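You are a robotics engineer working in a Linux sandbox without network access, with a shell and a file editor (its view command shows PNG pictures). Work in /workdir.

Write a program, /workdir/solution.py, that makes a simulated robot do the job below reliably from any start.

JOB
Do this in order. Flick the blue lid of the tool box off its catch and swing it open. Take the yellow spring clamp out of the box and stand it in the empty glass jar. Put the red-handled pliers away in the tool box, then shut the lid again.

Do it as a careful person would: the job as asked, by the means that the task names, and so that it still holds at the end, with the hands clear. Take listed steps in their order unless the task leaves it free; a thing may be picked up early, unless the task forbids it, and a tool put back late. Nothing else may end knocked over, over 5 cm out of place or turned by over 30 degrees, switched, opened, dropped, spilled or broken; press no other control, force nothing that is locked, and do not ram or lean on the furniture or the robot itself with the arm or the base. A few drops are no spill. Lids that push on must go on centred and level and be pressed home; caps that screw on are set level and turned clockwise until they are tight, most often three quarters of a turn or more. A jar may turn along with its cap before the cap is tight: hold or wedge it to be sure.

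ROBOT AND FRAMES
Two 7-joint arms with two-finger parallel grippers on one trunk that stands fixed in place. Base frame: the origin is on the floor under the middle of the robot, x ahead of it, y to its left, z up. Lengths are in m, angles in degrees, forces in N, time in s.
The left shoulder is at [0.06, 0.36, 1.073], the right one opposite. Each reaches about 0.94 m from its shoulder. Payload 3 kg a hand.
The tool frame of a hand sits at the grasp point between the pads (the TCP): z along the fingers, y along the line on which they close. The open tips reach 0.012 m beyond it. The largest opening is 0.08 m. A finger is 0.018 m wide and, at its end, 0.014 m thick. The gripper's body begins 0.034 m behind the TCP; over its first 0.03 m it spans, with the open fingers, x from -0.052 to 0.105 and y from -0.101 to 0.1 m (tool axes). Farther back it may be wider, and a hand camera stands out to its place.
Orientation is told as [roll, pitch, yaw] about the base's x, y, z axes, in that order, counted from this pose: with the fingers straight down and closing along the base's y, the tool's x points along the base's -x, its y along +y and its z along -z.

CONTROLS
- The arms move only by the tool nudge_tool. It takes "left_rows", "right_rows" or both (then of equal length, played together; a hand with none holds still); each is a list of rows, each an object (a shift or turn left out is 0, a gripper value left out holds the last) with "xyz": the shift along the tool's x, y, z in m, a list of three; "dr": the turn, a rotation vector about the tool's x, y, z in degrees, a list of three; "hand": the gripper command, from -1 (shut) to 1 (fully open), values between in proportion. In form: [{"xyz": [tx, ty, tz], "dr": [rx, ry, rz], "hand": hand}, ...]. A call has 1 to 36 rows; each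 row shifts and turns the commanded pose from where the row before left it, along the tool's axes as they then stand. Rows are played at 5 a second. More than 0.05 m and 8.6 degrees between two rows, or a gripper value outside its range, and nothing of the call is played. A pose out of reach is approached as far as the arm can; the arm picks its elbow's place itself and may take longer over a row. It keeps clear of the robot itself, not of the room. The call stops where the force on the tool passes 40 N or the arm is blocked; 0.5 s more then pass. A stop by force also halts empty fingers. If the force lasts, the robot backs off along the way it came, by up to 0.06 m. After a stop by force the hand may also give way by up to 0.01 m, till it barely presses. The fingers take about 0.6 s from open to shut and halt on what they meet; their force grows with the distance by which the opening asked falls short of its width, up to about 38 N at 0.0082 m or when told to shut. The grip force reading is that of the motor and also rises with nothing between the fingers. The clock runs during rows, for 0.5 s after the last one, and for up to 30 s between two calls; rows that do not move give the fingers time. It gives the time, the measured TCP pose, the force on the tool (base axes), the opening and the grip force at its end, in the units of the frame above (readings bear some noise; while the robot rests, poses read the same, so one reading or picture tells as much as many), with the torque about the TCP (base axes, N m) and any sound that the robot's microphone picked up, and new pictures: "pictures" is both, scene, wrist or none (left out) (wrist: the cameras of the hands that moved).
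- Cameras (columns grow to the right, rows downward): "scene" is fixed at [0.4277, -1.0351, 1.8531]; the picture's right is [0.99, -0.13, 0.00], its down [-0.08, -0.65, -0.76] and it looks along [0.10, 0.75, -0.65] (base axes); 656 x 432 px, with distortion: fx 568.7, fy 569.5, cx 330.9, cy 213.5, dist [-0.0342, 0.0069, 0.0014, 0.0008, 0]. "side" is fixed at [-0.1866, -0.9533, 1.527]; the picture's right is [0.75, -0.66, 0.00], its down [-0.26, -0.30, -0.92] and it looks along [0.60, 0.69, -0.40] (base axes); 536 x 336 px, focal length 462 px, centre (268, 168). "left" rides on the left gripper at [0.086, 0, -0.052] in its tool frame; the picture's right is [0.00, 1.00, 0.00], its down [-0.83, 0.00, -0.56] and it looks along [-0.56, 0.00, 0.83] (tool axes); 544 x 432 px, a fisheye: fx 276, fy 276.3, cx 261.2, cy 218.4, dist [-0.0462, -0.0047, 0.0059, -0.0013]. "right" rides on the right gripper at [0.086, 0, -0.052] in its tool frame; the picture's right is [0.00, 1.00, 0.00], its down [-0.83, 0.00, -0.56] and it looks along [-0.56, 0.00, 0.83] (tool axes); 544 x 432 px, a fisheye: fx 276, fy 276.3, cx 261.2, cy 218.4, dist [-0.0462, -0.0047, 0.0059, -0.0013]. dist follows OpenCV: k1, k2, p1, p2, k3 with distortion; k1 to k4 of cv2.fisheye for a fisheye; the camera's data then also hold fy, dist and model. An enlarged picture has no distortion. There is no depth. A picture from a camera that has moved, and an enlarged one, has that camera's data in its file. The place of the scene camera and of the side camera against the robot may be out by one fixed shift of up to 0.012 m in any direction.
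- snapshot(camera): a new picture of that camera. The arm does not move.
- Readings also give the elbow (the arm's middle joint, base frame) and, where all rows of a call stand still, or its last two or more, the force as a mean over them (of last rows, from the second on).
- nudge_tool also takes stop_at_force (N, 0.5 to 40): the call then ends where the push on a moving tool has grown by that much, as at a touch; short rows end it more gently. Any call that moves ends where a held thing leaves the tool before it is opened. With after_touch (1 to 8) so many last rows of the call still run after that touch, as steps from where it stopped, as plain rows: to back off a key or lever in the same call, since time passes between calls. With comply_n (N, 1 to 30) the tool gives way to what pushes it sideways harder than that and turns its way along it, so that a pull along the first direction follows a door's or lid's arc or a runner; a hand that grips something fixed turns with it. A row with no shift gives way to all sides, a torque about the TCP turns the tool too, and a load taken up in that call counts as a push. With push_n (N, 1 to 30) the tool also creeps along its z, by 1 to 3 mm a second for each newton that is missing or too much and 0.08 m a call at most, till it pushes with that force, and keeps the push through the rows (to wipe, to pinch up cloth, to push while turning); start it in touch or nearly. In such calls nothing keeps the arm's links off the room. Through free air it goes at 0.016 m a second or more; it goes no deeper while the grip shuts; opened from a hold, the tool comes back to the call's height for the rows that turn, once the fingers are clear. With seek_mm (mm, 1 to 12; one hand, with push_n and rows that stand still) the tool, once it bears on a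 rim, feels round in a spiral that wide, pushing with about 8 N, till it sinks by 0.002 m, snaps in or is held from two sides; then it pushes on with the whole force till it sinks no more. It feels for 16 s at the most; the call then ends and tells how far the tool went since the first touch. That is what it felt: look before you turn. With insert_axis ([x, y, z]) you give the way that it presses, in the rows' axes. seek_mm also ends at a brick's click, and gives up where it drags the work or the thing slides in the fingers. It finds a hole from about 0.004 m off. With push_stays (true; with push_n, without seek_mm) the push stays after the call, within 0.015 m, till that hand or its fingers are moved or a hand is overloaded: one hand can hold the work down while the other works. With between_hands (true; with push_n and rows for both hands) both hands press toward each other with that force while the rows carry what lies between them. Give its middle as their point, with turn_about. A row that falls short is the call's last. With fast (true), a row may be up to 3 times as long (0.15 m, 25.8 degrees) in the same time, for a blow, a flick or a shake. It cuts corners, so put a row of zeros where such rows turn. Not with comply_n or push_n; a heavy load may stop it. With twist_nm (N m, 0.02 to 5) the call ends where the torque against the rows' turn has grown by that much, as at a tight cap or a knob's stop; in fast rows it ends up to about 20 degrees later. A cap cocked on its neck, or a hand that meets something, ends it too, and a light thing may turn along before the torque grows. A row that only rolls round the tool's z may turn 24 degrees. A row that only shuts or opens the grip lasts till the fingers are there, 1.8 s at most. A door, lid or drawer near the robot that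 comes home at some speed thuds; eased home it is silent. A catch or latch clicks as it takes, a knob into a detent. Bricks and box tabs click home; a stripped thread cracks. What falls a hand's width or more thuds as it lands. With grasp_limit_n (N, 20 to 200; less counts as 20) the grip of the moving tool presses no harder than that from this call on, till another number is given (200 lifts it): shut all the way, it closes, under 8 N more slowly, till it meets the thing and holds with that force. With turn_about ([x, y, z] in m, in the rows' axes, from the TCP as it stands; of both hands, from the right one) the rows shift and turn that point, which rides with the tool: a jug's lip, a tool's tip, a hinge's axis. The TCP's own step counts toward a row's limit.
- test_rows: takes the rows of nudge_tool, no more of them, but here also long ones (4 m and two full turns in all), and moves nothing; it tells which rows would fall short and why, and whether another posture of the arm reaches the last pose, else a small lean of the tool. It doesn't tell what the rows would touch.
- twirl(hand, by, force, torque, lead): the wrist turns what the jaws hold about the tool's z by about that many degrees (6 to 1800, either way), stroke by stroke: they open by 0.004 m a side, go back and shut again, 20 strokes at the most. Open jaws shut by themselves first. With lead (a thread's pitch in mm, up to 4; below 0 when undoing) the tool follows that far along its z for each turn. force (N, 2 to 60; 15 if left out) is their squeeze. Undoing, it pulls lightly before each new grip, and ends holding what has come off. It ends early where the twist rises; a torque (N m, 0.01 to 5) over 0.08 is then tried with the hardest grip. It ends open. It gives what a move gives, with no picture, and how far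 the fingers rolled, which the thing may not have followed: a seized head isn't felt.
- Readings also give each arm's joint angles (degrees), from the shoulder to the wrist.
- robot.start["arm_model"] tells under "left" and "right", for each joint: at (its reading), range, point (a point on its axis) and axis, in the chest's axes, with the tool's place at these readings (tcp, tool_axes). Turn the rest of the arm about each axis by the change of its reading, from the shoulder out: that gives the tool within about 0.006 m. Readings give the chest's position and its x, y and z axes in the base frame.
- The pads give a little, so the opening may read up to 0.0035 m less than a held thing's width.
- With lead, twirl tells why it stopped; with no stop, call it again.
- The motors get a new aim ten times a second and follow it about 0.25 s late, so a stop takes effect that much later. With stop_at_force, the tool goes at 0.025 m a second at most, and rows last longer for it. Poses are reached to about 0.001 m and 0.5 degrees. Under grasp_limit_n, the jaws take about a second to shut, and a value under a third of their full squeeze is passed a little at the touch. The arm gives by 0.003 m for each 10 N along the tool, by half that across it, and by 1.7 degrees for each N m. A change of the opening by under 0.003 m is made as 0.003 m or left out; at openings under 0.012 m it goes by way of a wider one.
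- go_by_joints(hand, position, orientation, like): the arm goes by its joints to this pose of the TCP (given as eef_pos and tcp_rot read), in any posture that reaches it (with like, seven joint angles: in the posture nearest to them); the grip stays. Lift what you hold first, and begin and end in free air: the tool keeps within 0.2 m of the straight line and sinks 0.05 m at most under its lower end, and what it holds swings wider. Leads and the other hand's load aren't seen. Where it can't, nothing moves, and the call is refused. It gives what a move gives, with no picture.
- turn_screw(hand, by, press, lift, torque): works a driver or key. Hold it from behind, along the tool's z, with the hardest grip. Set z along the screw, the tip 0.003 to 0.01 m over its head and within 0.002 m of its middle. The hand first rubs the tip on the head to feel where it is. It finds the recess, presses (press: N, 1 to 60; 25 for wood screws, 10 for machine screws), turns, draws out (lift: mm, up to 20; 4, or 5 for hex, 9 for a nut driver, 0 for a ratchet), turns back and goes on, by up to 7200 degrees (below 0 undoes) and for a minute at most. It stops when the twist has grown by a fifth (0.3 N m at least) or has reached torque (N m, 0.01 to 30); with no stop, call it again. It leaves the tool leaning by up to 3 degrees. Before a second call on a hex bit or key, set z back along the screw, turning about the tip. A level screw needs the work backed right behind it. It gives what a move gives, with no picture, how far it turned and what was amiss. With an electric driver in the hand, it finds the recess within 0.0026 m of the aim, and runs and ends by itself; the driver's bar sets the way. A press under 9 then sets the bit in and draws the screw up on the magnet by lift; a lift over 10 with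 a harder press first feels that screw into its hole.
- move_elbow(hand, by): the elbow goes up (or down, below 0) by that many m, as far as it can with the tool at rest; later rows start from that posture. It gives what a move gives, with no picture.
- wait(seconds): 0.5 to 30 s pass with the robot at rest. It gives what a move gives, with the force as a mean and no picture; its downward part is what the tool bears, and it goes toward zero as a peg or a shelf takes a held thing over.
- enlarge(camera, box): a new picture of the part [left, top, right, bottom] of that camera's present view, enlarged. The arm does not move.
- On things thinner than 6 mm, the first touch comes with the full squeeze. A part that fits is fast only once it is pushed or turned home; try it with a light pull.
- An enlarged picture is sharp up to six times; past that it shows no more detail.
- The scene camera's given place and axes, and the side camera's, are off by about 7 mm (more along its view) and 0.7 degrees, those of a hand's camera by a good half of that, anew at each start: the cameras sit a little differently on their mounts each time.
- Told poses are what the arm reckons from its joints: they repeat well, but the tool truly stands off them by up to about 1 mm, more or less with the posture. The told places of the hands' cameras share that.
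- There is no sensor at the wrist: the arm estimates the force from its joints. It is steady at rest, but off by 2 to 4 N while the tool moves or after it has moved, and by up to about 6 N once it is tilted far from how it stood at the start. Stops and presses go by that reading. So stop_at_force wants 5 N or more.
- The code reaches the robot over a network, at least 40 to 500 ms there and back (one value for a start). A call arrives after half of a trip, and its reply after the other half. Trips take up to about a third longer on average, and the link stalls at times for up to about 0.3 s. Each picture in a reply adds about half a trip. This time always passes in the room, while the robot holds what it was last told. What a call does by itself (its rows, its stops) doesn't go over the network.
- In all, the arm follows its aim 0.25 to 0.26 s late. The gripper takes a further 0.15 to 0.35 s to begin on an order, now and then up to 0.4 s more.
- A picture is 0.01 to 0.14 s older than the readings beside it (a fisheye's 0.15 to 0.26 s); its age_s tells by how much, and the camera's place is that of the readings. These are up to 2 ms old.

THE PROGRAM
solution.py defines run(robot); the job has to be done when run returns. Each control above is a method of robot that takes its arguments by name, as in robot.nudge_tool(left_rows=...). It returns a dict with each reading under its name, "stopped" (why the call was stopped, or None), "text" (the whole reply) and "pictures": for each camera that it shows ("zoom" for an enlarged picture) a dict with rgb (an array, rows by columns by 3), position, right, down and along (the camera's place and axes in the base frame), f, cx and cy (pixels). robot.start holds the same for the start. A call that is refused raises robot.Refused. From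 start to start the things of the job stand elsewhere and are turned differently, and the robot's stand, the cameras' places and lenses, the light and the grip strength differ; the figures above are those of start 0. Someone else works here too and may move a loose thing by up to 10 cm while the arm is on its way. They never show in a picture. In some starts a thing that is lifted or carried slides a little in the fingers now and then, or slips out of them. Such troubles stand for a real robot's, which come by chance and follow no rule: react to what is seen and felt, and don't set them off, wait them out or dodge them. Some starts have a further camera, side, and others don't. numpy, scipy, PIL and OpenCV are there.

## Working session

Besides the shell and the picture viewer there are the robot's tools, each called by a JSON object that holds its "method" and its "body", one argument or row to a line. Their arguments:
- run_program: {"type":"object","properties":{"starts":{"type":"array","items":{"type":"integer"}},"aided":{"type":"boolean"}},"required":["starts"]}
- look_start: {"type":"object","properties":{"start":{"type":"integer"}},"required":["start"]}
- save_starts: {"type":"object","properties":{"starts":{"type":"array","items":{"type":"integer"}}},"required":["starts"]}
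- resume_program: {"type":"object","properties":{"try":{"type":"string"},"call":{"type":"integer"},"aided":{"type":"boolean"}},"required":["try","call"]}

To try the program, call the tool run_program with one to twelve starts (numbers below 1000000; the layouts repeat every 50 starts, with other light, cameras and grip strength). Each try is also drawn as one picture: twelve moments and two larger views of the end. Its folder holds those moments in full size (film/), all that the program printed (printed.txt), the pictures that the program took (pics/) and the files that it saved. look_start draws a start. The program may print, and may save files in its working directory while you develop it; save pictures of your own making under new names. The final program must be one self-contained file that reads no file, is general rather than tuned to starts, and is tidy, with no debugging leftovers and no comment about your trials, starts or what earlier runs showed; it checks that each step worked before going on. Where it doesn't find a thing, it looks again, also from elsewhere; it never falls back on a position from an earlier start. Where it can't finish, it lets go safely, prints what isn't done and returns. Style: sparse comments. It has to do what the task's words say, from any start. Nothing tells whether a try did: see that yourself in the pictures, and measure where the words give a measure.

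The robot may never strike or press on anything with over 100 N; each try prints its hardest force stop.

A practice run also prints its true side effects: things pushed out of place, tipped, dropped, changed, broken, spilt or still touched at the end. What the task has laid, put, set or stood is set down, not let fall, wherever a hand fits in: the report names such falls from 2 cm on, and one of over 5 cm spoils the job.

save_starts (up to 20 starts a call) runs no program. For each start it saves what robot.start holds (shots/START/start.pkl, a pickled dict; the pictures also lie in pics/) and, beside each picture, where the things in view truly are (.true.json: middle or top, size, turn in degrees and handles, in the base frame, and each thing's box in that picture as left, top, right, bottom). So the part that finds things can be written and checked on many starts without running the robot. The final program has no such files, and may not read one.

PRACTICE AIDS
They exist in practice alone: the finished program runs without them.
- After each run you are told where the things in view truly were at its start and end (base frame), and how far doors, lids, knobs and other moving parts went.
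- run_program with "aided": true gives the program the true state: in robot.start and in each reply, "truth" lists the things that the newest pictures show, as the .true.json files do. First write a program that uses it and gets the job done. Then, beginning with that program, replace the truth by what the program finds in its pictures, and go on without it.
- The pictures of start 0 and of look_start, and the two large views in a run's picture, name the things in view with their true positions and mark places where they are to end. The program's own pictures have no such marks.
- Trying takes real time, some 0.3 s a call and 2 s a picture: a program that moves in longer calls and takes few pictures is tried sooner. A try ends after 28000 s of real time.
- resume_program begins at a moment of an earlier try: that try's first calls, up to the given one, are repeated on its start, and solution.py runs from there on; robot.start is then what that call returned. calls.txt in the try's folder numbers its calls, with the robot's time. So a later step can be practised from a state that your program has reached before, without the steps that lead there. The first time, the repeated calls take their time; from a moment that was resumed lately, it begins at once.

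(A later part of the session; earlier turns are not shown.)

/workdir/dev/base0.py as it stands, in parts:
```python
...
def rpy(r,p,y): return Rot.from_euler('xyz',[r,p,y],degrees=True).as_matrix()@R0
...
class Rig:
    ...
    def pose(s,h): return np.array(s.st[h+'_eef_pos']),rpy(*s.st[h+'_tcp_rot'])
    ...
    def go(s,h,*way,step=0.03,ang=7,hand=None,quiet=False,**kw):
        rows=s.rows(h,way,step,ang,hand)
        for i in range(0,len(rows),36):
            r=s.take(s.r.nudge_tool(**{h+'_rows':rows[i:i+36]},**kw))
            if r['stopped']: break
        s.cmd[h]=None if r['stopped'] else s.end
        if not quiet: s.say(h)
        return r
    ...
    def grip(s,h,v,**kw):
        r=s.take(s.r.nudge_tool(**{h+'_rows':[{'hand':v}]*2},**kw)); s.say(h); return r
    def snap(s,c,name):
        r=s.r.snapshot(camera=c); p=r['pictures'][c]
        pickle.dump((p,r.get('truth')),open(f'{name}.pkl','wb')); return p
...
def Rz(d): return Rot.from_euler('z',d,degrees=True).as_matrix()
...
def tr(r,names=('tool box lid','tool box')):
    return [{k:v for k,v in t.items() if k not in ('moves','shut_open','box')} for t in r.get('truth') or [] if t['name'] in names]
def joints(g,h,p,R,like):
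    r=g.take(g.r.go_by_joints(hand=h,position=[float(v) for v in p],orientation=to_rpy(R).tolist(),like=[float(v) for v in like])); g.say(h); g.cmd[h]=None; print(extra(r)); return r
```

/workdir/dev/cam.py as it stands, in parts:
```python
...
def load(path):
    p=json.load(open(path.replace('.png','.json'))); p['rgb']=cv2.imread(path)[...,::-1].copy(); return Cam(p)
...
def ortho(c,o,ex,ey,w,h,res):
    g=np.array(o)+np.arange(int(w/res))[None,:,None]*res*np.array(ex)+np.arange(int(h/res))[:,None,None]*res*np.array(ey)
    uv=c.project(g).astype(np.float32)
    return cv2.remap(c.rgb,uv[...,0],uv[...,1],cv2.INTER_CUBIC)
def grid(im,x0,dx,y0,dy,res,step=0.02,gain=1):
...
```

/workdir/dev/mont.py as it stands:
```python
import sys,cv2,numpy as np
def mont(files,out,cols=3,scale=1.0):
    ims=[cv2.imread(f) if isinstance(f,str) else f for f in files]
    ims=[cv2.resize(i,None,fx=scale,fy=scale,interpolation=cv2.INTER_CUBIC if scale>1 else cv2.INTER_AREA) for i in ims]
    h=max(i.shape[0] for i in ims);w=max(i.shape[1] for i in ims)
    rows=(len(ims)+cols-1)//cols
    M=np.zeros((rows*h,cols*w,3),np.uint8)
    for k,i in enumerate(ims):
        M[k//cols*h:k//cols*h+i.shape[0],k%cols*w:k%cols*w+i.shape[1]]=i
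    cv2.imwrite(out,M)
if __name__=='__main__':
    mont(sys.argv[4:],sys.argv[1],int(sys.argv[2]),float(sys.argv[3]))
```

View /tmp/m.png

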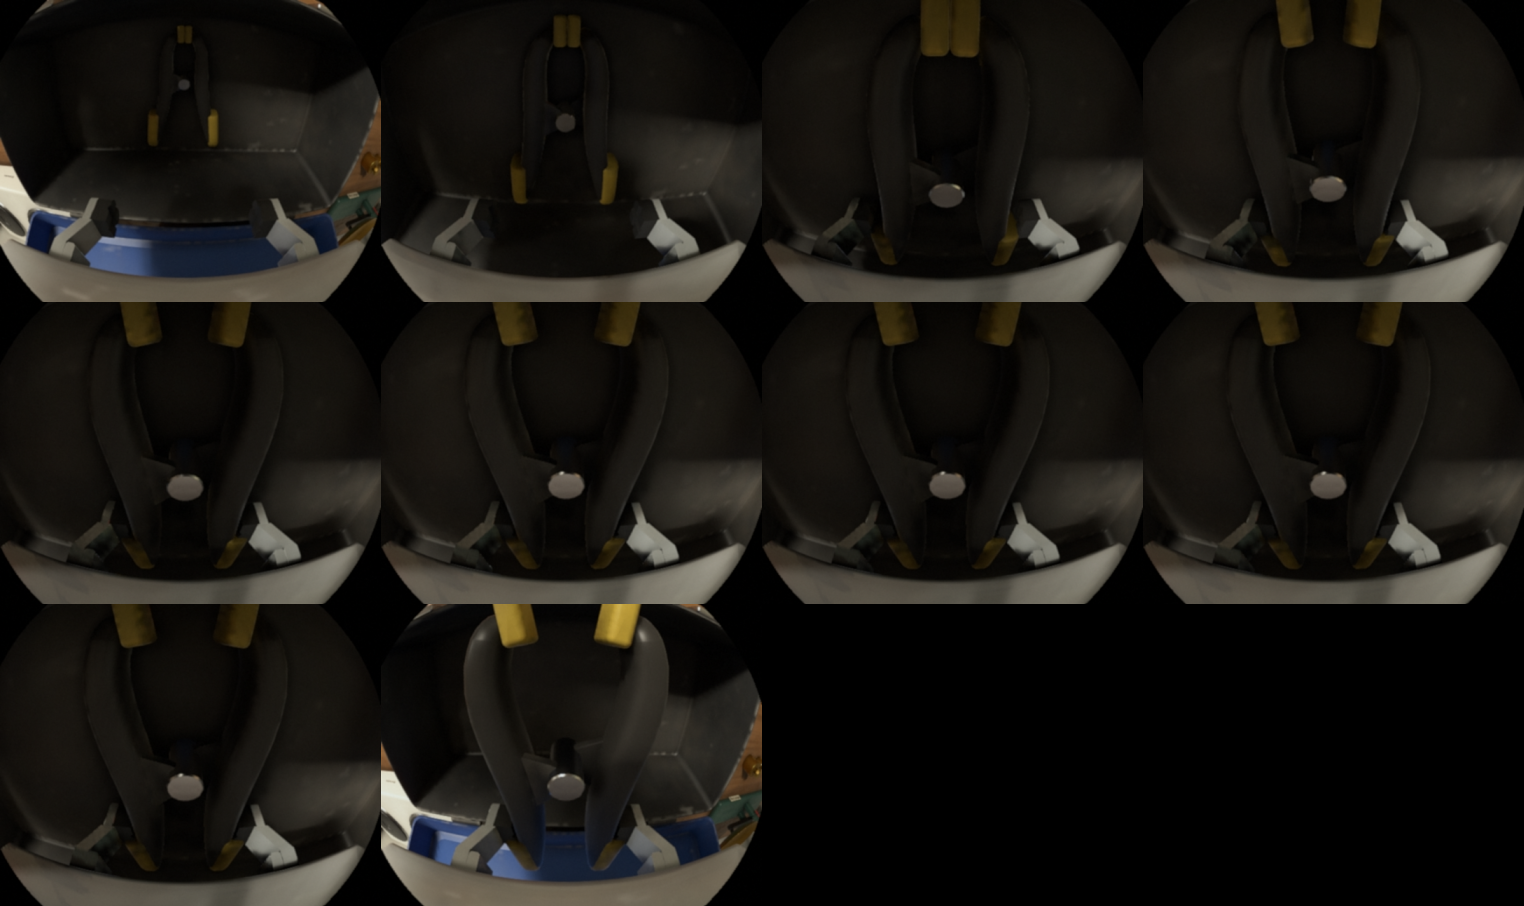

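View /tmp/m2.png

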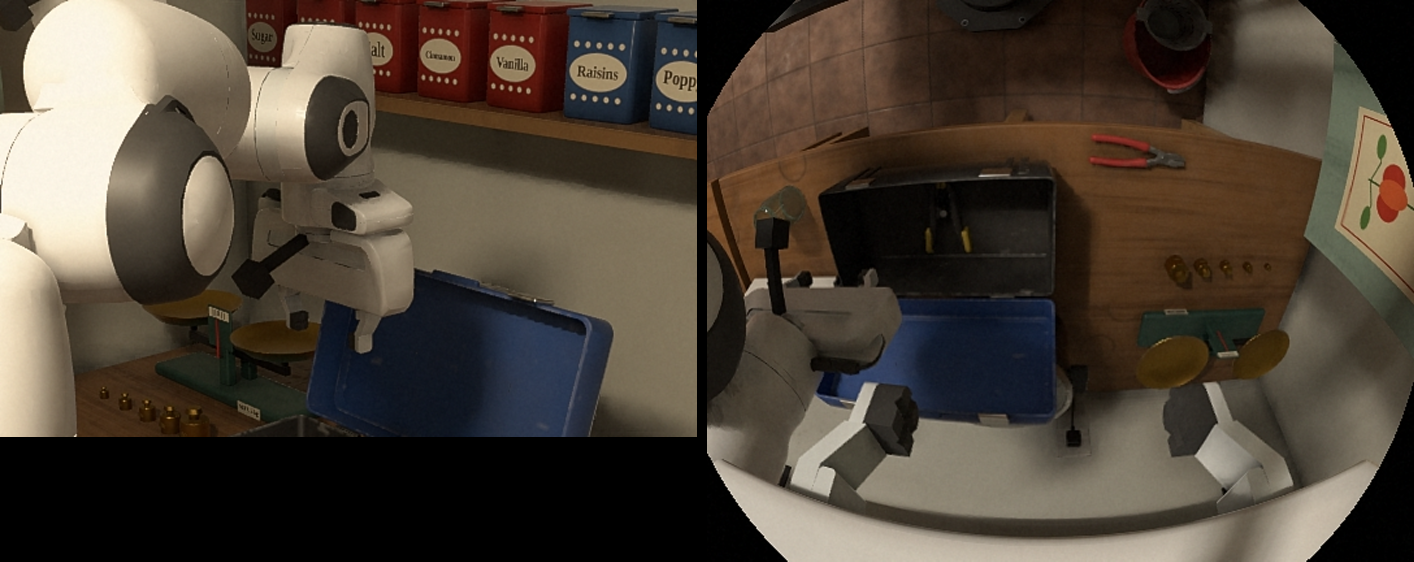

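```bash
cd /workdir; tail -12 runs/016_start0/calls.txt; cat > /tmp/t.py <<'E'
import sys,pickle; sys.path.insert(0,'dev')
from base0 import *; from kin import *
st=pickle.load(open('shots/0/start.pkl','rb'))
A=Arm(st,'right'); rng=np.random.default_rng(0)
np.set_printoptions(precision=2,suppress=True,linewidth=200)
for yaw in (-30,0,30,60):
  for pitch in (-90,-78):
    R=Rz(yaw)@rpy(0,pitch,0); p=np.array([0.61,-0.373,0.945]); S=[]
    for i in range(40):
        q=A.ik(p,R,rng.uniform(A.lim[:,0],A.lim[:,1])*0.8)
        if q is not None:
            m=np.minimum(q-A.lim[:,0],A.lim[:,1]-q).min()
            S.append((m,q,A.fk(q)[2][3]))
    S.sort(key=lambda t:-t[0])
    print(yaw,pitch)
    for m,q,e in S[:4]: print('   ',round(m),q.round(),e)
E
python3 /tmp/t.py
```

```text
40 70.7 s nudge_tool
41 71.3 s snapshot
42 73.4 s nudge_tool
43 73.9 s snapshot
44 75.8 s nudge_tool
45 76.3 s snapshot
46 78.0 s nudge_tool
47 78.6 s snapshot
48 80.3 s nudge_tool
49 80.8 s snapshot
50 83.3 s nudge_tool
51 83.9 s snapshot
-30 -90
    35 [  90.   61.  -76.  139. -124.   33. -160.] [ 0.14 -0.08  1.21]
    33 [ -95.  -47.  109.  141. -125.   44. -169.] [ 0.16 -0.12  1.27]
    33 [  83.   41.  -69.  141. -126.   48. -173.] [ 0.17 -0.14  1.29]
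    22 [  51.   18.  -39.  144. -133.   67. -187.] [ 0.2  -0.27  1.35]
-30 -78
    32 [  85.   42.  -77.  138. -132.   29. -171.] [ 0.16 -0.14  1.29]
    0 [ 101.  -63. -100.  150. -160.   91.  119.] [ 0.2  -0.63  1.2 ]
    0 [ 101.  -63. -100.  150. -160.   91.  119.] [ 0.2  -0.63  1.2 ]
    0 [ 100.  -69. -100.  150. -164.   92.  114.] [ 0.19 -0.64  1.17]
0 -90
    6 [  94.   87.  -73.  146. -158.   54. -105.] [ 0.12 -0.04  1.07]
    0 [  87.  -73. -106.  147.  159.   55.  119.] [ 0.12 -0.67  1.15]
0 -78
30 -90
    31 [ -77.   30.   61.  142.  124.   56. -178.] [ 0.17 -0.53  1.33]
    30 [ -35.   15.   20.  144.  131.   72. -168.] [ 0.21 -0.43  1.36]
    28 [   8.   15.  -23.  145.  136.   79. -162.] [ 0.22 -0.37  1.36]
    23 [ -87.   45.   71.  140.  121.   44. -186.] [ 0.15 -0.6   1.28]
30 -78
    34 [ -82.   29.   70.  140.  126.   39. -175.] [ 0.16 -0.52  1.34]
    33 [ -80.   26.   68.  141.  126.   41. -173.] [ 0.16 -0.51  1.34]
    33 [ -76.   23.   65.  141.  126.   44. -171.] [ 0.17 -0.49  1.35]
    32 [ -70.   18.   59.  142.  127.   48. -168.] [ 0.17 -0.47  1.36]
60 -90
    44 [ -54.   28.   33.  130.   89.   74. -154.] [ 0.22 -0.5   1.32]
    43 [ -84.   49.   65.  131.   71.   50. -150.] [ 0.16 -0.61  1.25]
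    42 [ -88.   57.   70.  132.   64.   43. -147.] [ 0.15 -0.64  1.22]
    33 [ 111.  -34. -131.  130.   83.   66. -153.] [ 0.2  -0.54  1.3 ]
60 -78
    43 [  -9.   18.  -11.  131.   94.   78. -148.] [ 0.23 -0.4   1.35]
    43 [  -8.   18.  -12.  131.   94.   78. -148.] [ 0.23 -0.4   1.35]
    43 [ -56.   22.   37.  131.   85.   63. -148.] [ 0.2  -0.48  1.34]
    43 [  -2.   19.  -19.  131.   95.   80. -148.] [ 0.23 -0.39  1.35]
```

```bash
cd /workdir; cat > dev/e13.py <<'E'
import warnings; warnings.simplefilter('ignore')
def run(robot):
    g=Rig(robot)
    def st(c='side'):
        r=robot.enlarge(camera='side',box=[290,150,440,300])
        t=tr(r,('spring clamp','preserving jar')); print('   ',[{k:v for k,v in x.items() if k!='size'} for x in t]); return t
    g.go('right',([0.65,-0.1,1.15],rpy(0,0,0)))
    R=Rz(45)@rpy(0,-90,0)
    c=np.array([0.61,-0.373,0])-0.003*R[:,2]
    joints(g,'right',c+[0,0,1.12],R,[-10,15,-10,135,110,75,-155])
    g.go('right',(c+[0,0,1.05],R)); st(); g.snap('right','a')
    for z in (1.02,0.99,0.96,0.93):
        r=g.go('right',(c+[0,0,z],R),step=0.003,stop_at_force=6); st(); g.snap('right','a')
        if r['stopped']: break
    g.grip('right',1); st(); g.snap('right','a')
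    p,Q=g.pose('right')
    g.go('right',(p-0.06*R[:,2],R),step=0.01); st(); g.snap('right','a')
E
cat dev/base0.py dev/e13.py > solution.py
```

```text
(no output)
```

{"method": "resume_program", "body": {
  "try": "runs/016_start0",
  "call": 50,
  "aided": true
}}

```text
start 0: the program ran to its end; ended at 110 s after 17 calls; force stops 0; side effects: spring clamp is still touched; spring clamp/arm is still touched; picture: runs/017_start0/film.png
truly, at the start (base frame, m): tool box lid middle [0.679, 0.0, 0.987], turned to -0.0 degrees (shut 0.0, open 105.0); preserving jar middle [0.61, -0.373, 0.876], turned -143.0 degrees; pliers middle [0.56, 0.346, 0.828], turned 86.0 degrees; cheese safe right door middle [0.439, 0.57, 1.3], turned to 0.0 degrees (shut 0.0, open 95.0)
truly, at the end (base frame, m): tool box lid middle [0.841, -0.002, 1.037], turned to 105.0 degrees (shut 0.0, open 105.0); spring clamp middle [0.602, -0.412, 0.977], turned 44.0 degrees; preserving jar middle [0.61, -0.374, 0.876], turned -143.0 degrees; pliers middle [0.56, 0.346, 0.828], turned 86.0 degrees; tool box top [0.666, -0.001, 0.824], turned -90.0 degrees; right hot plate heat dial middle [0.793, -0.495, 0.863], turned to 210.0 degrees (shut 210.0, open 0.0); left hot plate heat dial middle [0.793, -0.265, 0.863], turned to 210.0 degrees (shut 210.0, open 0.0); jam table band drawer middle [0.759, -0.419, 0.715], slid to 0.0 (shut 0.0, open 0.352); hot plate middle [0.934, -0.38, 0.862], turned -90.0 degrees; cheese safe right door middle [0.439, 0.57, 1.3], turned to 0.0 degrees (shut 0.0, open 95.0)
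truly, parts that move: tool box lid turns from 0 (shut) to 105 (open) degrees: -0 at the start, -0 to 105 on the way, 105 at the end; cheese safe right door turns from 0 (shut) to 95 (open) degrees: 0 at the start, 0 to 0 on the way, 0 at the end; raisins tin lid turns from 0 (shut) to 105 (open) degrees: -0 at the start, -0 to -0 on the way, -0 at the end; vanilla tin lid turns from 0 (shut) to 105 (open) degrees: -0 at the start, -0 to -0 on the way, -0 at the end; poppy tin lid turns from 0 (shut) to 105 (open) degrees: -0 at the start, -0 to -0 on the way, -0 at the end; left hot plate heat dial turns from 210 (shut) to 0 (open) degrees: 210 at the start, 210 to 210 on the way, 210 at the end; jam table spoon drawer slides from 0 (shut) to 352 (open) mm: 0 at the start, 0 to 0 on the way, 0 at the end; jam table lid drawer slides from 0 (shut) to 352 (open) mm: 0 at the start, 0 to 0 on the way, 0 at the end
 F [1.2, -0.3, -2.5] op 0.0534 36.6 q [31.8, 15.5, -9.5, 86.7, 2.7, 77.8, 22.4] None 
right 91.2 [0.6076, -0.3755, 1.1196] [139.7, -90.0, -94.8] F [-0.4, 3.2, 2.3] op 0.0532 35.5 q [-9.7, -6.2, -8.6, 140.8, 109.0, 70.8, -138.1] None 
[]
right 92.9 [0.6081, -0.3745, 1.0499] [138.8, -90.0, -93.8] F [-0.2, 2.3, 1.8] op 0.0532 35.8 q [-10.0, 2.5, -9.2, 141.4, 111.7, 75.5, -146.6] None 
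    [{'name': 'spring clamp', 'centre': [0.626, -0.385, 1.026], 'yaw': -36.0, 'tilt': 91, 'foot_top_z': [0.947, 1.105], 'handles': [[0.605, -0.366, 1.058]]}, {'name': 'preserving jar', 'centre': [0.61, -0.373, 0.876], 'yaw': -143.0, 'tilt': 0, 'foot_top_z': [0.82, 0.932]}]
right 97.7 [0.6081, -0.3749, 1.0213] [126.7, -90.0, -81.6] F [-0.3, 2.6, 2.9] op 0.0532 35.5 q [-10.2, 6.7, -9.3, 141.1, 112.5, 77.6, -149.9] None 
    [{'name': 'spring clamp', 'centre': [0.626, -0.385, 0.997], 'yaw': -36.0, 'tilt': 91, 'foot_top_z': [0.918, 1.076], 'handles': [[0.605, -0.366, 1.029]]}, {'name': 'preserving jar', 'centre': [0.61, -0.373, 0.876], 'yaw': -143.0, 'tilt': 0, 'foot_top_z': [0.82, 0.932]}]
right 101.4 [0.6083, -0.3745, 1.0139] [118.9, -90.0, -73.9] F [-0.8, 3.3, 3.2] op 0.0532 36.0 q [-15.5, 7.6, -4.0, 141.0, 112.5, 77.5, -150.8] stopped in row 5 (right hand): the force on the tool changed by as much as was asked; the commanded pose now lies on the row's line, as far along as the tool got 
    [{'name': 'spring clamp', 'centre': [0.626, -0.385, 0.99], 'yaw': -36.0, 'tilt': 91, 'foot_top_z': [0.911, 1.069], 'handles': [[0.604, -0.366, 1.022]]}, {'name': 'preserving jar', 'centre': [0.61, -0.373, 0.876], 'yaw': -143.0, 'tilt': 0, 'foot_top_z': [0.82, 0.932]}]
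right 104.8 [0.6082, -0.3746, 1.0137] [94.9, -89.9, -49.9] F [-0.2, 2.8, 2.1] op 0.0801 0.5 q [-15.5, 7.6, -4.0, 141.0, 112.4, 77.5, -150.8] None 
    [{'name': 'spring clamp', 'centre': [0.627, -0.387, 0.969], 'yaw': 53.0, 'tilt': 91, 'foot_top_z': [0.893, 1.045], 'handles': [[0.611, -0.372, 1.006]]}, {'name': 'preserving jar', 'centre': [0.61, -0.373, 0.876], 'yaw': -143.0, 'tilt': 0, 'foot_top_z': [0.82, 0.932]}]
right 108.6 [0.5661, -0.4167, 1.0142] [101.6, -89.8, -56.5] F [0.4, 3.6, 1.4] op 0.0801 0.5 q [-19.6, 4.7, -8.2, 145.2, 105.3, 82.1, -150.6] None 
    [{'name': 'spring clamp', 'centre': [0.602, -0.412, 0.977], 'yaw': 44.0, 'tilt': 118, 'foot_top_z': [0.905, 1.05], 'handles': [[0.574, -0.409, 1.009]]}, {'name': 'preserving jar', 'centre': [0.61, -0.374, 0.876], 'yaw': -143.0, 'tilt': 0, 'foot_top_z': [0.82, 0.932]}]
```

```bash
cd /workdir; python3 dev/mont.py /tmp/m.png 3 0.9 runs/017_start0/pics/*zoom*.png;  python3 dev/mont.py /tmp/m2.png 3 0.9 runs/017_start0/pics/*right*.png
```

```text
(no output)
```

View /tmp/m.png

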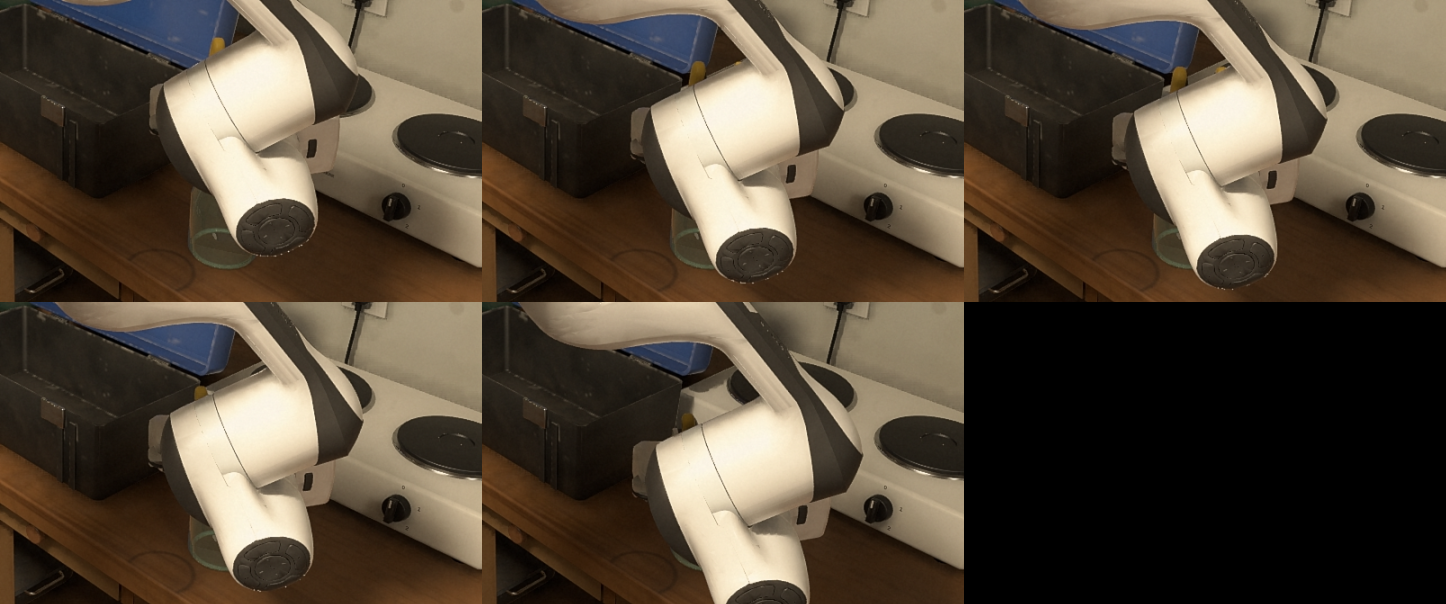

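View /tmp/m2.png

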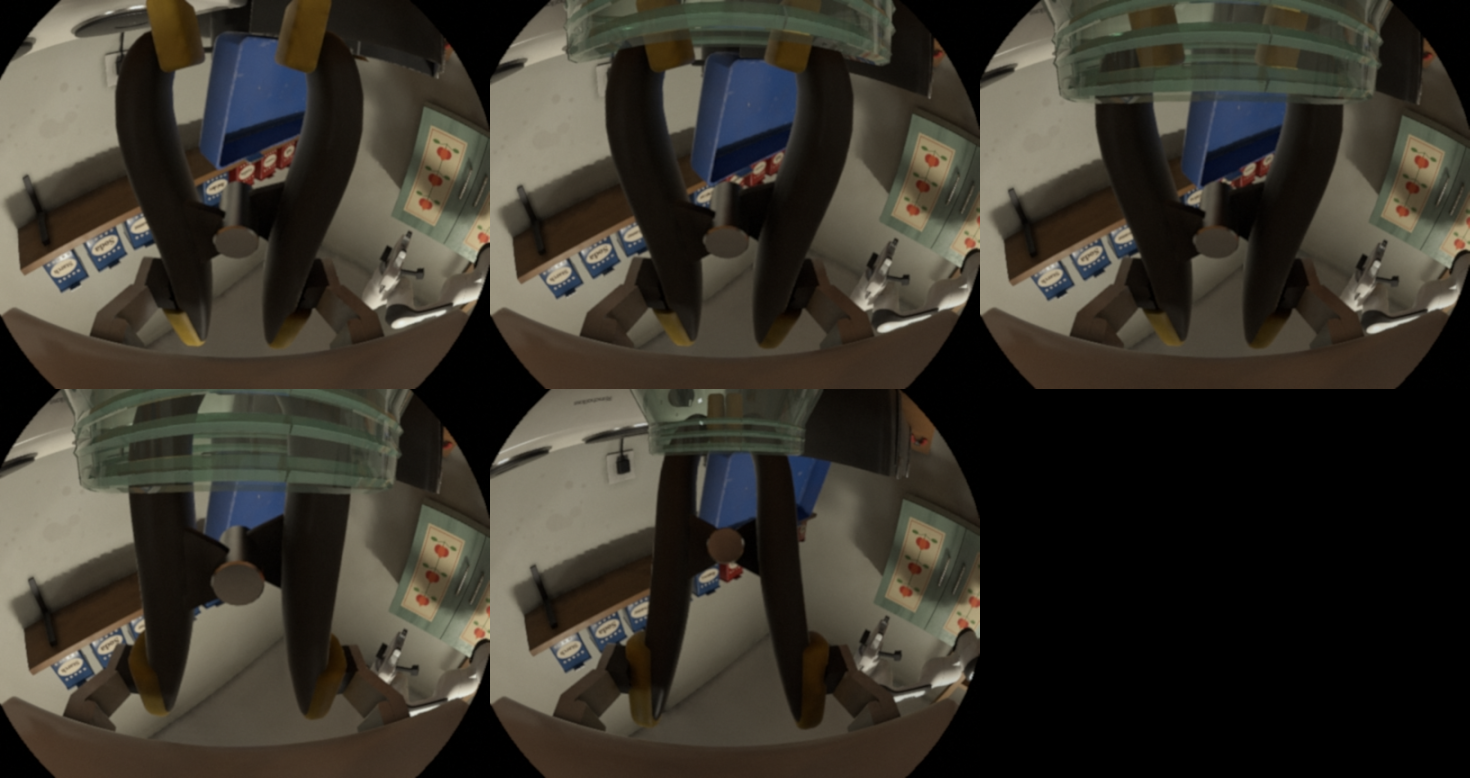

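```bash
cd /workdir; ls runs/017_start0/pics/*right.png; cat > /tmp/t.py <<'E'
import sys,pickle; sys.path.insert(0,'dev')
from cam import *
c=load('runs/016_start0/pics/047_right.png')
res=0.0002
a=grid(ortho(c,[0.575,-0.06,0.8355],[1,0,0],[0,1,0],0.18,0.12,res),0.575,1,-0.06,1,res,0.01,gain=4)
c=load('runs/016_start0/pics/066_right.png')
b=grid(ortho(c,[0.575,-0.06,0.997],[1,0,0],[0,1,0],0.18,0.12,res),0.575,1,-0.06,1,res,0.01,gain=2.5)
cv2.imwrite('/tmp/m.png',np.vstack([a,b]))
E
python3 /tmp/t.py; cat runs/016_start0/pics/047_right.json
```

```text
runs/017_start0/pics/073_right.png
runs/017_start0/pics/077_right.png
runs/017_start0/pics/080_right.png
runs/017_start0/pics/084_right.png
runs/017_start0/pics/087_right.png
{"position": [0.6031, -0.0011, 0.9522], "right": [-0.0043, 1.0, 0.0029], "down": [0.8258, 0.0018, 0.5641], "along": [0.5641, 0.0049, -0.8258], "f": 276.0, "cx": 261.2, "cy": 218.4, "fy": 276.3, "dist": [-0.0462, -0.0047, 0.0059, -0.0013], "model": "fisheye", "age_s": 0.228}
```

View /tmp/m.png

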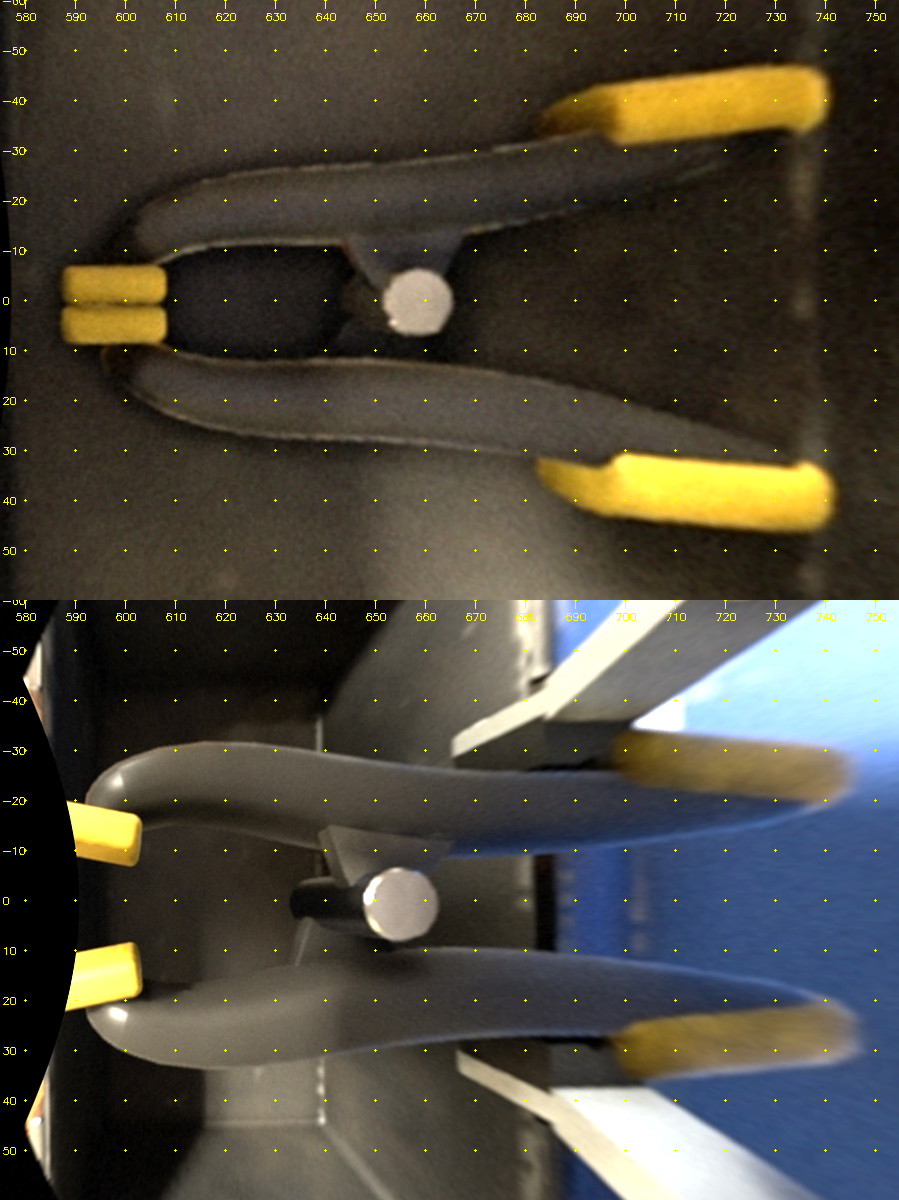

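```bash
cd /workdir; sed -n 28,40p runs/016_start0/calls.txt; cat > dev/e14.py <<'E'
import warnings; warnings.simplefilter('ignore')
def run(robot):
    g=Rig(robot)
    def st(c='side'):
        r=robot.snapshot(camera='right')
        t=tr(r,('spring clamp','preserving jar')); print('   ',[{k:v for k,v in x.items() if k not in('size','name')} for x in t]); return t
    g.go('right',([0.69,-0.001,0.84],rpy(0,0,0)),step=0.01)
    g.go('right',([0.696,-0.001,0.84],rpy(0,0,0)),step=0.003); st()
    g.grip('right',0.068/0.04-1); st()
    g.grip('right',0.068/0.04-1)
    g.go('right',([0.69,-0.001,1.0],rpy(0,0,0))); st()
    g.go('right',([0.65,-0.1,1.15],rpy(0,0,0)))
    R=Rz(45)@rpy(0,-90,0)
    c=np.array([0.61,-0.373,0])-0.005*R[:,2]
    joints(g,'right',c+[0,0,1.12],R,[-10,15,-10,135,110,75,-155])
    g.go('right',(c+[0,0,1.05],R)); st()
    for z in (1.02,0.99,0.96,0.945,0.93):
        r=g.go('right',(c+[0,0,z],R),step=0.003,stop_at_force=12); st()
        if r['stopped']: break
    robot.enlarge(camera='scene',box=[300,280,480,430])
    g.grip('right',1); st()
    p,Q=g.pose('right')
    g.go('right',(p-0.06*R[:,2],R),step=0.01); st()
    g.go('right',(p-0.1*R[:,2]+[0,0,0.1],R)); st()
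    robot.enlarge(camera='side',box=[290,150,440,300])
E
cat dev/base0.py dev/e14.py > solution.py
```

```text
28 49.8 s nudge_tool
29 54.8 s go_by_joints
30 55.4 s enlarge
31 56.2 s snapshot
32 58.9 s nudge_tool
33 59.4 s snapshot
34 61.5 s nudge_tool
35 62.0 s snapshot
36 65.7 s nudge_tool
37 66.3 s snapshot
38 68.2 s nudge_tool
39 68.7 s snapshot
40 70.7 s nudge_tool
```

{"method": "resume_program", "body": {
  "try": "runs/016_start0",
  "call": 34,
  "aided": true
}}

```text
start 0: the program ran to its end; ended at 111 s after 30 calls; force stops 0; side effects: none; picture: runs/018_start0/film.png
truly, at the start (base frame, m): tool box lid middle [0.679, 0.0, 0.987], turned to -0.0 degrees (shut 0.0, open 105.0); preserving jar middle [0.61, -0.373, 0.876], turned -143.0 degrees; pliers middle [0.56, 0.346, 0.828], turned 86.0 degrees; cheese safe right door middle [0.439, 0.57, 1.3], turned to 0.0 degrees (shut 0.0, open 95.0)
truly, at the end (base frame, m): tool box lid middle [0.841, -0.002, 1.037], turned to 105.0 degrees (shut 0.0, open 105.0); spring clamp middle [0.66, -0.345, 0.893], turned 52.0 degrees; preserving jar middle [0.61, -0.373, 0.876], turned -144.0 degrees; pliers middle [0.56, 0.346, 0.828], turned 86.0 degrees; tool box top [0.666, -0.001, 0.824], turned -90.0 degrees; right hot plate heat dial middle [0.793, -0.495, 0.863], turned to 210.0 degrees (shut 210.0, open 0.0); left hot plate heat dial middle [0.793, -0.265, 0.863], turned to 210.0 degrees (shut 210.0, open 0.0); jam table band drawer middle [0.759, -0.419, 0.715], slid to 0.0 (shut 0.0, open 0.352); cheese safe right door middle [0.439, 0.57, 1.3], turned to 0.0 degrees (shut 0.0, open 95.0); hot plate middle [0.934, -0.38, 0.862], turned -90.0 degrees
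truly, parts that move: tool box lid turns from 0 (shut) to 105 (open) degrees: -0 at the start, -0 to 105 on the way, 105 at the end; cheese safe right door turns from 0 (shut) to 95 (open) degrees: 0 at the start, 0 to 0 on the way, 0 at the end; raisins tin lid turns from 0 (shut) to 105 (open) degrees: -0 at the start, -0 to -0 on the way, -0 at the end; vanilla tin lid turns from 0 (shut) to 105 (open) degrees: -0 at the start, -0 to -0 on the way, -0 at the end; poppy tin lid turns from 0 (shut) to 105 (open) degrees: -0 at the start, -0 to -0 on the way, -0 at the end; left hot plate heat dial turns from 210 (shut) to 0 (open) degrees: 210 at the start, 210 to 210 on the way, 210 at the end; jam table spoon drawer slides from 0 (shut) to 352 (open) mm: 0 at the start, 0 to 0 on the way, 0 at the end; jam table lid drawer slides from 0 (shut) to 352 (open) mm: 0 at the start, 0 to 0 on the way, 0 at the end
handles': [[0.611, -0.368, 0.994]]}, {'centre': [0.61, -0.373, 0.876], 'yaw': -143.0, 'tilt': 0, 'foot_top_z': [0.82, 0.932]}]
right 94.3 [0.6063, -0.376, 0.9601] [-19.2, -90.0, 63.9] F [-1.2, 2.7, 4.3] op 0.0678 8.9 q [-20.0, 15.5, -0.1, 139.7, 113.1, 79.6, -157.3] None 
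    [{'centre': [0.647, -0.365, 0.944], 'yaw': 40.0, 'tilt': 139, 'foot_top_z': [0.885, 1.003], 'handles': [[0.611, -0.367, 0.967]]}, {'centre': [0.61, -0.373, 0.876], 'yaw': -144.0, 'tilt': 0, 'foot_top_z': [0.82, 0.932]}]
right 97.3 [0.606, -0.3764, 0.9455] [-13.1, -90.0, 57.7] F [-0.4, 1.9, 4.0] op 0.0678 9.1 q [-20.1, 17.8, -0.2, 139.1, 113.2, 80.4, -158.9] None 
    [{'centre': [0.65, -0.362, 0.941], 'yaw': 41.0, 'tilt': 154, 'foot_top_z': [0.896, 0.985], 'handles': [[0.611, -0.368, 0.956]]}, {'centre': [0.61, -0.373, 0.876], 'yaw': -144.0, 'tilt': 0, 'foot_top_z': [0.82, 0.932]}]
right 100.1 [0.6063, -0.3762, 0.9408] [-134.8, -89.7, 179.5] F [-0.3, 3.1, 4.4] op 0.0678 9.2 q [-20.1, 18.7, -0.2, 138.8, 113.4, 81.0, -159.7] stopped in row 5 (right hand): the force on the tool changed by as much as was asked; the commanded pose now lies on the row's line, as far along as the tool got 
    [{'centre': [0.651, -0.362, 0.941], 'yaw': 41.0, 'tilt': 159, 'foot_top_z': [0.902, 0.979], 'handles': [[0.611, -0.368, 0.953]]}, {'centre': [0.61, -0.373, 0.876], 'yaw': -144.0, 'tilt': 0, 'foot_top_z': [0.82, 0.932]}]
right 103.3 [0.6062, -0.3762, 0.9398] [66.9, -90.0, -22.2] F [0.0, 1.4, 3.1] op 0.0797 0.1 q [-20.1, 18.7, -0.3, 138.8, 113.3, 80.7, -159.3] None 
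    [{'centre': [0.66, -0.345, 0.893], 'yaw': 52.0, 'tilt': 117, 'foot_top_z': [0.82, 0.966], 'handles': [[0.633, -0.345, 0.925]]}, {'centre': [0.61, -0.373, 0.876], 'yaw': -144.0, 'tilt': 0, 'foot_top_z': [0.82, 0.932]}]
right 106.5 [0.5638, -0.419, 0.9409] [54.0, -90.0, -9.0] F [0.0, 2.6, 4.0] op 0.0797 0.1 q [-24.3, 16.5, -4.4, 142.6, 105.8, 85.3, -159.4] None 
    [{'centre': [0.66, -0.345, 0.893], 'yaw': 52.0, 'tilt': 117, 'foot_top_z': [0.82, 0.966], 'handles': [[0.633, -0.345, 0.925]]}, {'centre': [0.61, -0.373, 0.876], 'yaw': -144.0, 'tilt': 0, 'foot_top_z': [0.82, 0.932]}]
right 109.2 [0.5354, -0.4472, 1.0397] [43.9, -89.8, 1.2] F [-1.2, 3.2, 0.9] op 0.0797 0.1 q [-26.5, -0.9, -7.5, 147.7, 98.9, 83.8, -147.0] None 
    [{'centre': [0.66, -0.345, 0.893], 'yaw': 52.0, 'tilt': 117, 'foot_top_z': [0.82, 0.966], 'handles': [[0.633, -0.345, 0.925]]}, {'centre': [0.61, -0.373, 0.876], 'yaw': -144.0, 'tilt': 0, 'foot_top_z': [0.82, 0.932]}]
```

```bash
cd /workdir; cut -c1-250 runs/018_start0/printed.txt | head -22; python3 dev/mont.py /tmp/m2.png 4 0.7 runs/018_start0/pics/*right*.png
```

```text
right 63.9 [0.6903, -0.0006, 0.8398] [0.1, -0.2, -0.3] F [0.1, -0.7, 0.2] op 0.0799 0.0 q [35.2, 47.5, -7.1, 82.2, 6.8, 50.5, 26.4] None 
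right 65.5 [0.6956, -0.0011, 0.8393] [0.1, -0.1, -0.3] F [-0.6, -0.9, -0.8] op 0.0799 0.2 q [34.8, 48.4, -7.0, 80.6, 6.8, 51.2, 26.2] None 
    [{'centre': [0.664, -0.023, 0.835], 'yaw': 180.0, 'tilt': 0, 'foot_top_z': [0.823, 0.848], 'handles': [[0.701, -0.001, 0.835]]}, {'centre': [0.61, -0.373, 0.876], 'yaw': -143.0, 'tilt': 0, 'foot_top_z': [0.82, 0.932]}]
right 67.8 [0.6964, -0.0011, 0.8396] [0.1, -0.1, -0.3] F [-1.1, -1.1, -0.5] op 0.0678 9.7 q [34.8, 48.5, -7.0, 80.4, 6.8, 51.3, 26.2] stopped in row 2 (right hand): the held thing left the tool; the commanded pose is now the measured one 
    [{'centre': [0.663, -0.022, 0.835], 'yaw': -177.0, 'tilt': 0, 'foot_top_z': [0.823, 0.848], 'handles': [[0.698, 0.002, 0.835]]}, {'centre': [0.61, -0.373, 0.876], 'yaw': -143.0, 'tilt': 0, 'foot_top_z': [0.82, 0.932]}]
right 70.1 [0.6965, -0.0012, 0.8396] [0.1, -0.1, -0.3] F [-1.1, -1.0, -0.6] op 0.0678 9.9 q [34.8, 48.5, -7.0, 80.4, 6.8, 51.3, 26.2] None 
right 72.3 [0.6901, -0.0014, 0.9992] [0.1, -0.2, -0.3] F [-0.6, -0.7, -2.5] op 0.0678 10.1 q [35.2, 35.8, -7.6, 77.7, 4.8, 66.6, 27.5] None 
    [{'centre': [0.664, -0.022, 0.971], 'yaw': -176.0, 'tilt': 33, 'foot_top_z': [0.919, 1.023], 'handles': [[0.694, 0.002, 0.991]]}, {'centre': [0.61, -0.373, 0.876], 'yaw': -143.0, 'tilt': 0, 'foot_top_z': [0.82, 0.932]}]
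right 75.6 [0.6493, -0.1001, 1.149] [0.2, -0.2, -0.3] F [-1.2, -1.2, -3.4] op 0.0678 9.8 q [31.9, 15.3, -9.4, 87.1, 2.6, 77.5, 22.5] None 
right 80.6 [0.6065, -0.3766, 1.1204] [-5.8, -90.0, 51.0] F [-0.2, 3.1, 0.3] op 0.0678 9.8 q [-14.4, -6.4, -4.2, 140.9, 108.8, 71.2, -137.8] None 
[]
right 82.2 [0.6063, -0.3767, 1.0493] [-41.2, -90.0, 85.8] F [1.0, 2.2, 2.2] op 0.0678 9.8 q [-14.5, 2.2, -4.8, 141.8, 111.6, 75.1, -146.9] None 
    [{'centre': [0.641, -0.372, 1.024], 'yaw': 38.0, 'tilt': 123, 'foot_top_z': [0.953, 1.095], 'handles': [[0.611, -0.368, 1.053]]}, {'centre': [0.61, -0.373, 0.876], 'yaw': -143.0, 'tilt': 0, 'foot_top_z': [0.82, 0.932]}]
right 86.3 [0.6064, -0.3765, 1.0198] [-18.3, -89.9, 62.9] F [-0.2, 2.7, 3.1] op 0.0678 9.9 q [-14.7, 6.3, -4.9, 141.5, 112.4, 76.9, -150.3] None 
    [{'centre': [0.641, -0.372, 0.994], 'yaw': 38.0, 'tilt': 123, 'foot_top_z': [0.923, 1.065], 'handles': [[0.611, -0.368, 1.023]]}, {'centre': [0.61, -0.373, 0.876], 'yaw': -143.0, 'tilt': 0, 'foot_top_z': [0.82, 0.932]}]
right 90.4 [0.6061, -0.3764, 0.9895] [-8.0, -89.9, 52.7] F [-0.9, 2.2, 1.8] op 0.0678 9.6 q [-19.9, 10.8, 0.0, 140.8, 112.7, 78.0, -154.0] None 
    [{'centre': [0.641, -0.372, 0.964], 'yaw': 38.0, 'tilt': 123, 'foot_top_z': [0.893, 1.035], 'handles': [[0.611, -0.368, 0.994]]}, {'centre': [0.61, -0.373, 0.876], 'yaw': -143.0, 'tilt': 0, 'foot_top_z': [0.82, 0.932]}]
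right 94.3 [0.6063, -0.376, 0.9601] [-19.2, -90.0, 63.9] F [-1.2, 2.7, 4.3] op 0.0678 8.9 q [-20.0, 15.5, -0.1, 139.7, 113.1, 79.6, -157.3] None 
    [{'centre': [0.647, -0.365, 0.944], 'yaw': 40.0, 'tilt': 139, 'foot_top_z': [0.885, 1.003], 'handles': [[0.611, -0.367, 0.967]]}, {'centre': [0.61, -0.373, 0.876], 'yaw': -144.0, 'tilt': 0, 'foot_top_z': [0.82, 0.932]}]
right 97.3 [0.606, -0.3764, 0.9455] [-13.1, -90.0, 57.7] F [-0.4, 1.9, 4.0] op 0.0678 9.1 q [-20.1, 17.8, -0.2, 139.1, 113.2, 80.4, -158.9] None 
    [{'centre': [0.65, -0.362, 0.941], 'yaw': 41.0, 'tilt': 154, 'foot_top_z': [0.896, 0.985], 'handles': [[0.611, -0.368, 0.956]]}, {'centre': [0.61, -0.373, 0.876], 'yaw': -144.0, 'tilt': 0, 'foot_top_z': [0.82, 0.932]}]
right 100.1 [0.6063, -0.3762, 0.9408] [-134.8, -89.7, 179.5] F [-0.3, 3.1, 4.4] op 0.0678 9.2 q [-20.1, 18.7, -0.2, 138.8, 113.4, 81.0, -159.7] stopped in row 5 (right hand): the force on the tool changed by as much as was asked; the commanded pose n
```

View /tmp/m2.png

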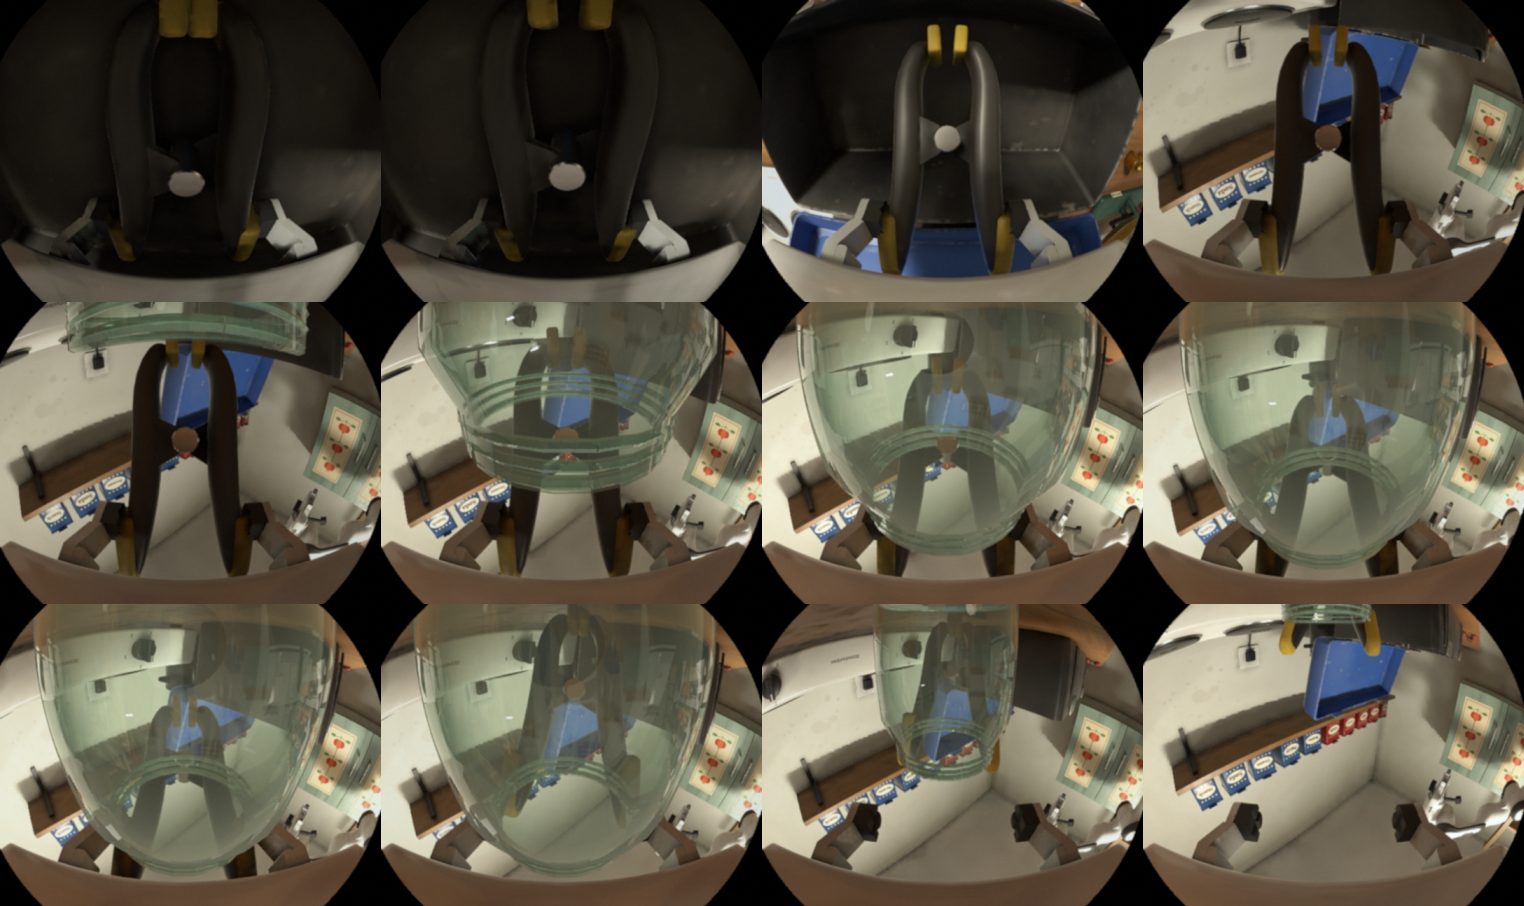

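```bash
cd /workdir; sed -n 35,48p runs/018_start0/calls.txt; cat > dev/e15.py <<'E'
import warnings; warnings.simplefilter('ignore')
def run(robot):
    g=Rig(robot)
    def st(c='side'):
        r=robot.snapshot(camera='right')
        t=tr(r,('spring clamp','preserving jar')); print('   ',[{k:v for k,v in x.items() if k not in('size','name')} for x in t]); return t
    R=Rz(45)@rpy(0,-57,0)
    c=np.array([0.61,-0.373,0])-R@[-0.0066,0,0.0072]; c[2]=0
    g.go('right',(c+[0,0,1.10],R)); st()
    g.go('right',(c+[0,0,1.06],R)); st()
    for z in (1.02,0.99,0.97,0.955,0.93):
        r=g.go('right',(c+[0,0,z],R),step=0.003,stop_at_force=12); st()
        if r['stopped']: break
    robot.enlarge(camera='scene',box=[300,280,480,430])
    g.grip('right',1); st()
    p,Q=g.pose('right')
    u=np.array([0.707,0.707,0])
    g.go('right',(p-0.04*u,R),step=0.01); st()
    g.go('right',(p-0.08*u+[0,0,0.1],R)); st()
    g.go('right',(p+[-0.1,0.1,0.25],R))
    robot.enlarge(camera='side',box=[290,150,440,300])
E
cat dev/base0.py dev/e15.py > solution.py
```

```text
35 63.9 s nudge_tool
36 65.5 s nudge_tool
37 66.1 s snapshot
38 67.8 s nudge_tool
39 68.4 s snapshot
40 70.1 s nudge_tool
41 72.3 s nudge_tool
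42 72.9 s snapshot
43 75.6 s nudge_tool
44 80.6 s go_by_joints
45 82.2 s nudge_tool
46 82.8 s snapshot
47 86.3 s nudge_tool
48 86.9 s snapshot
```

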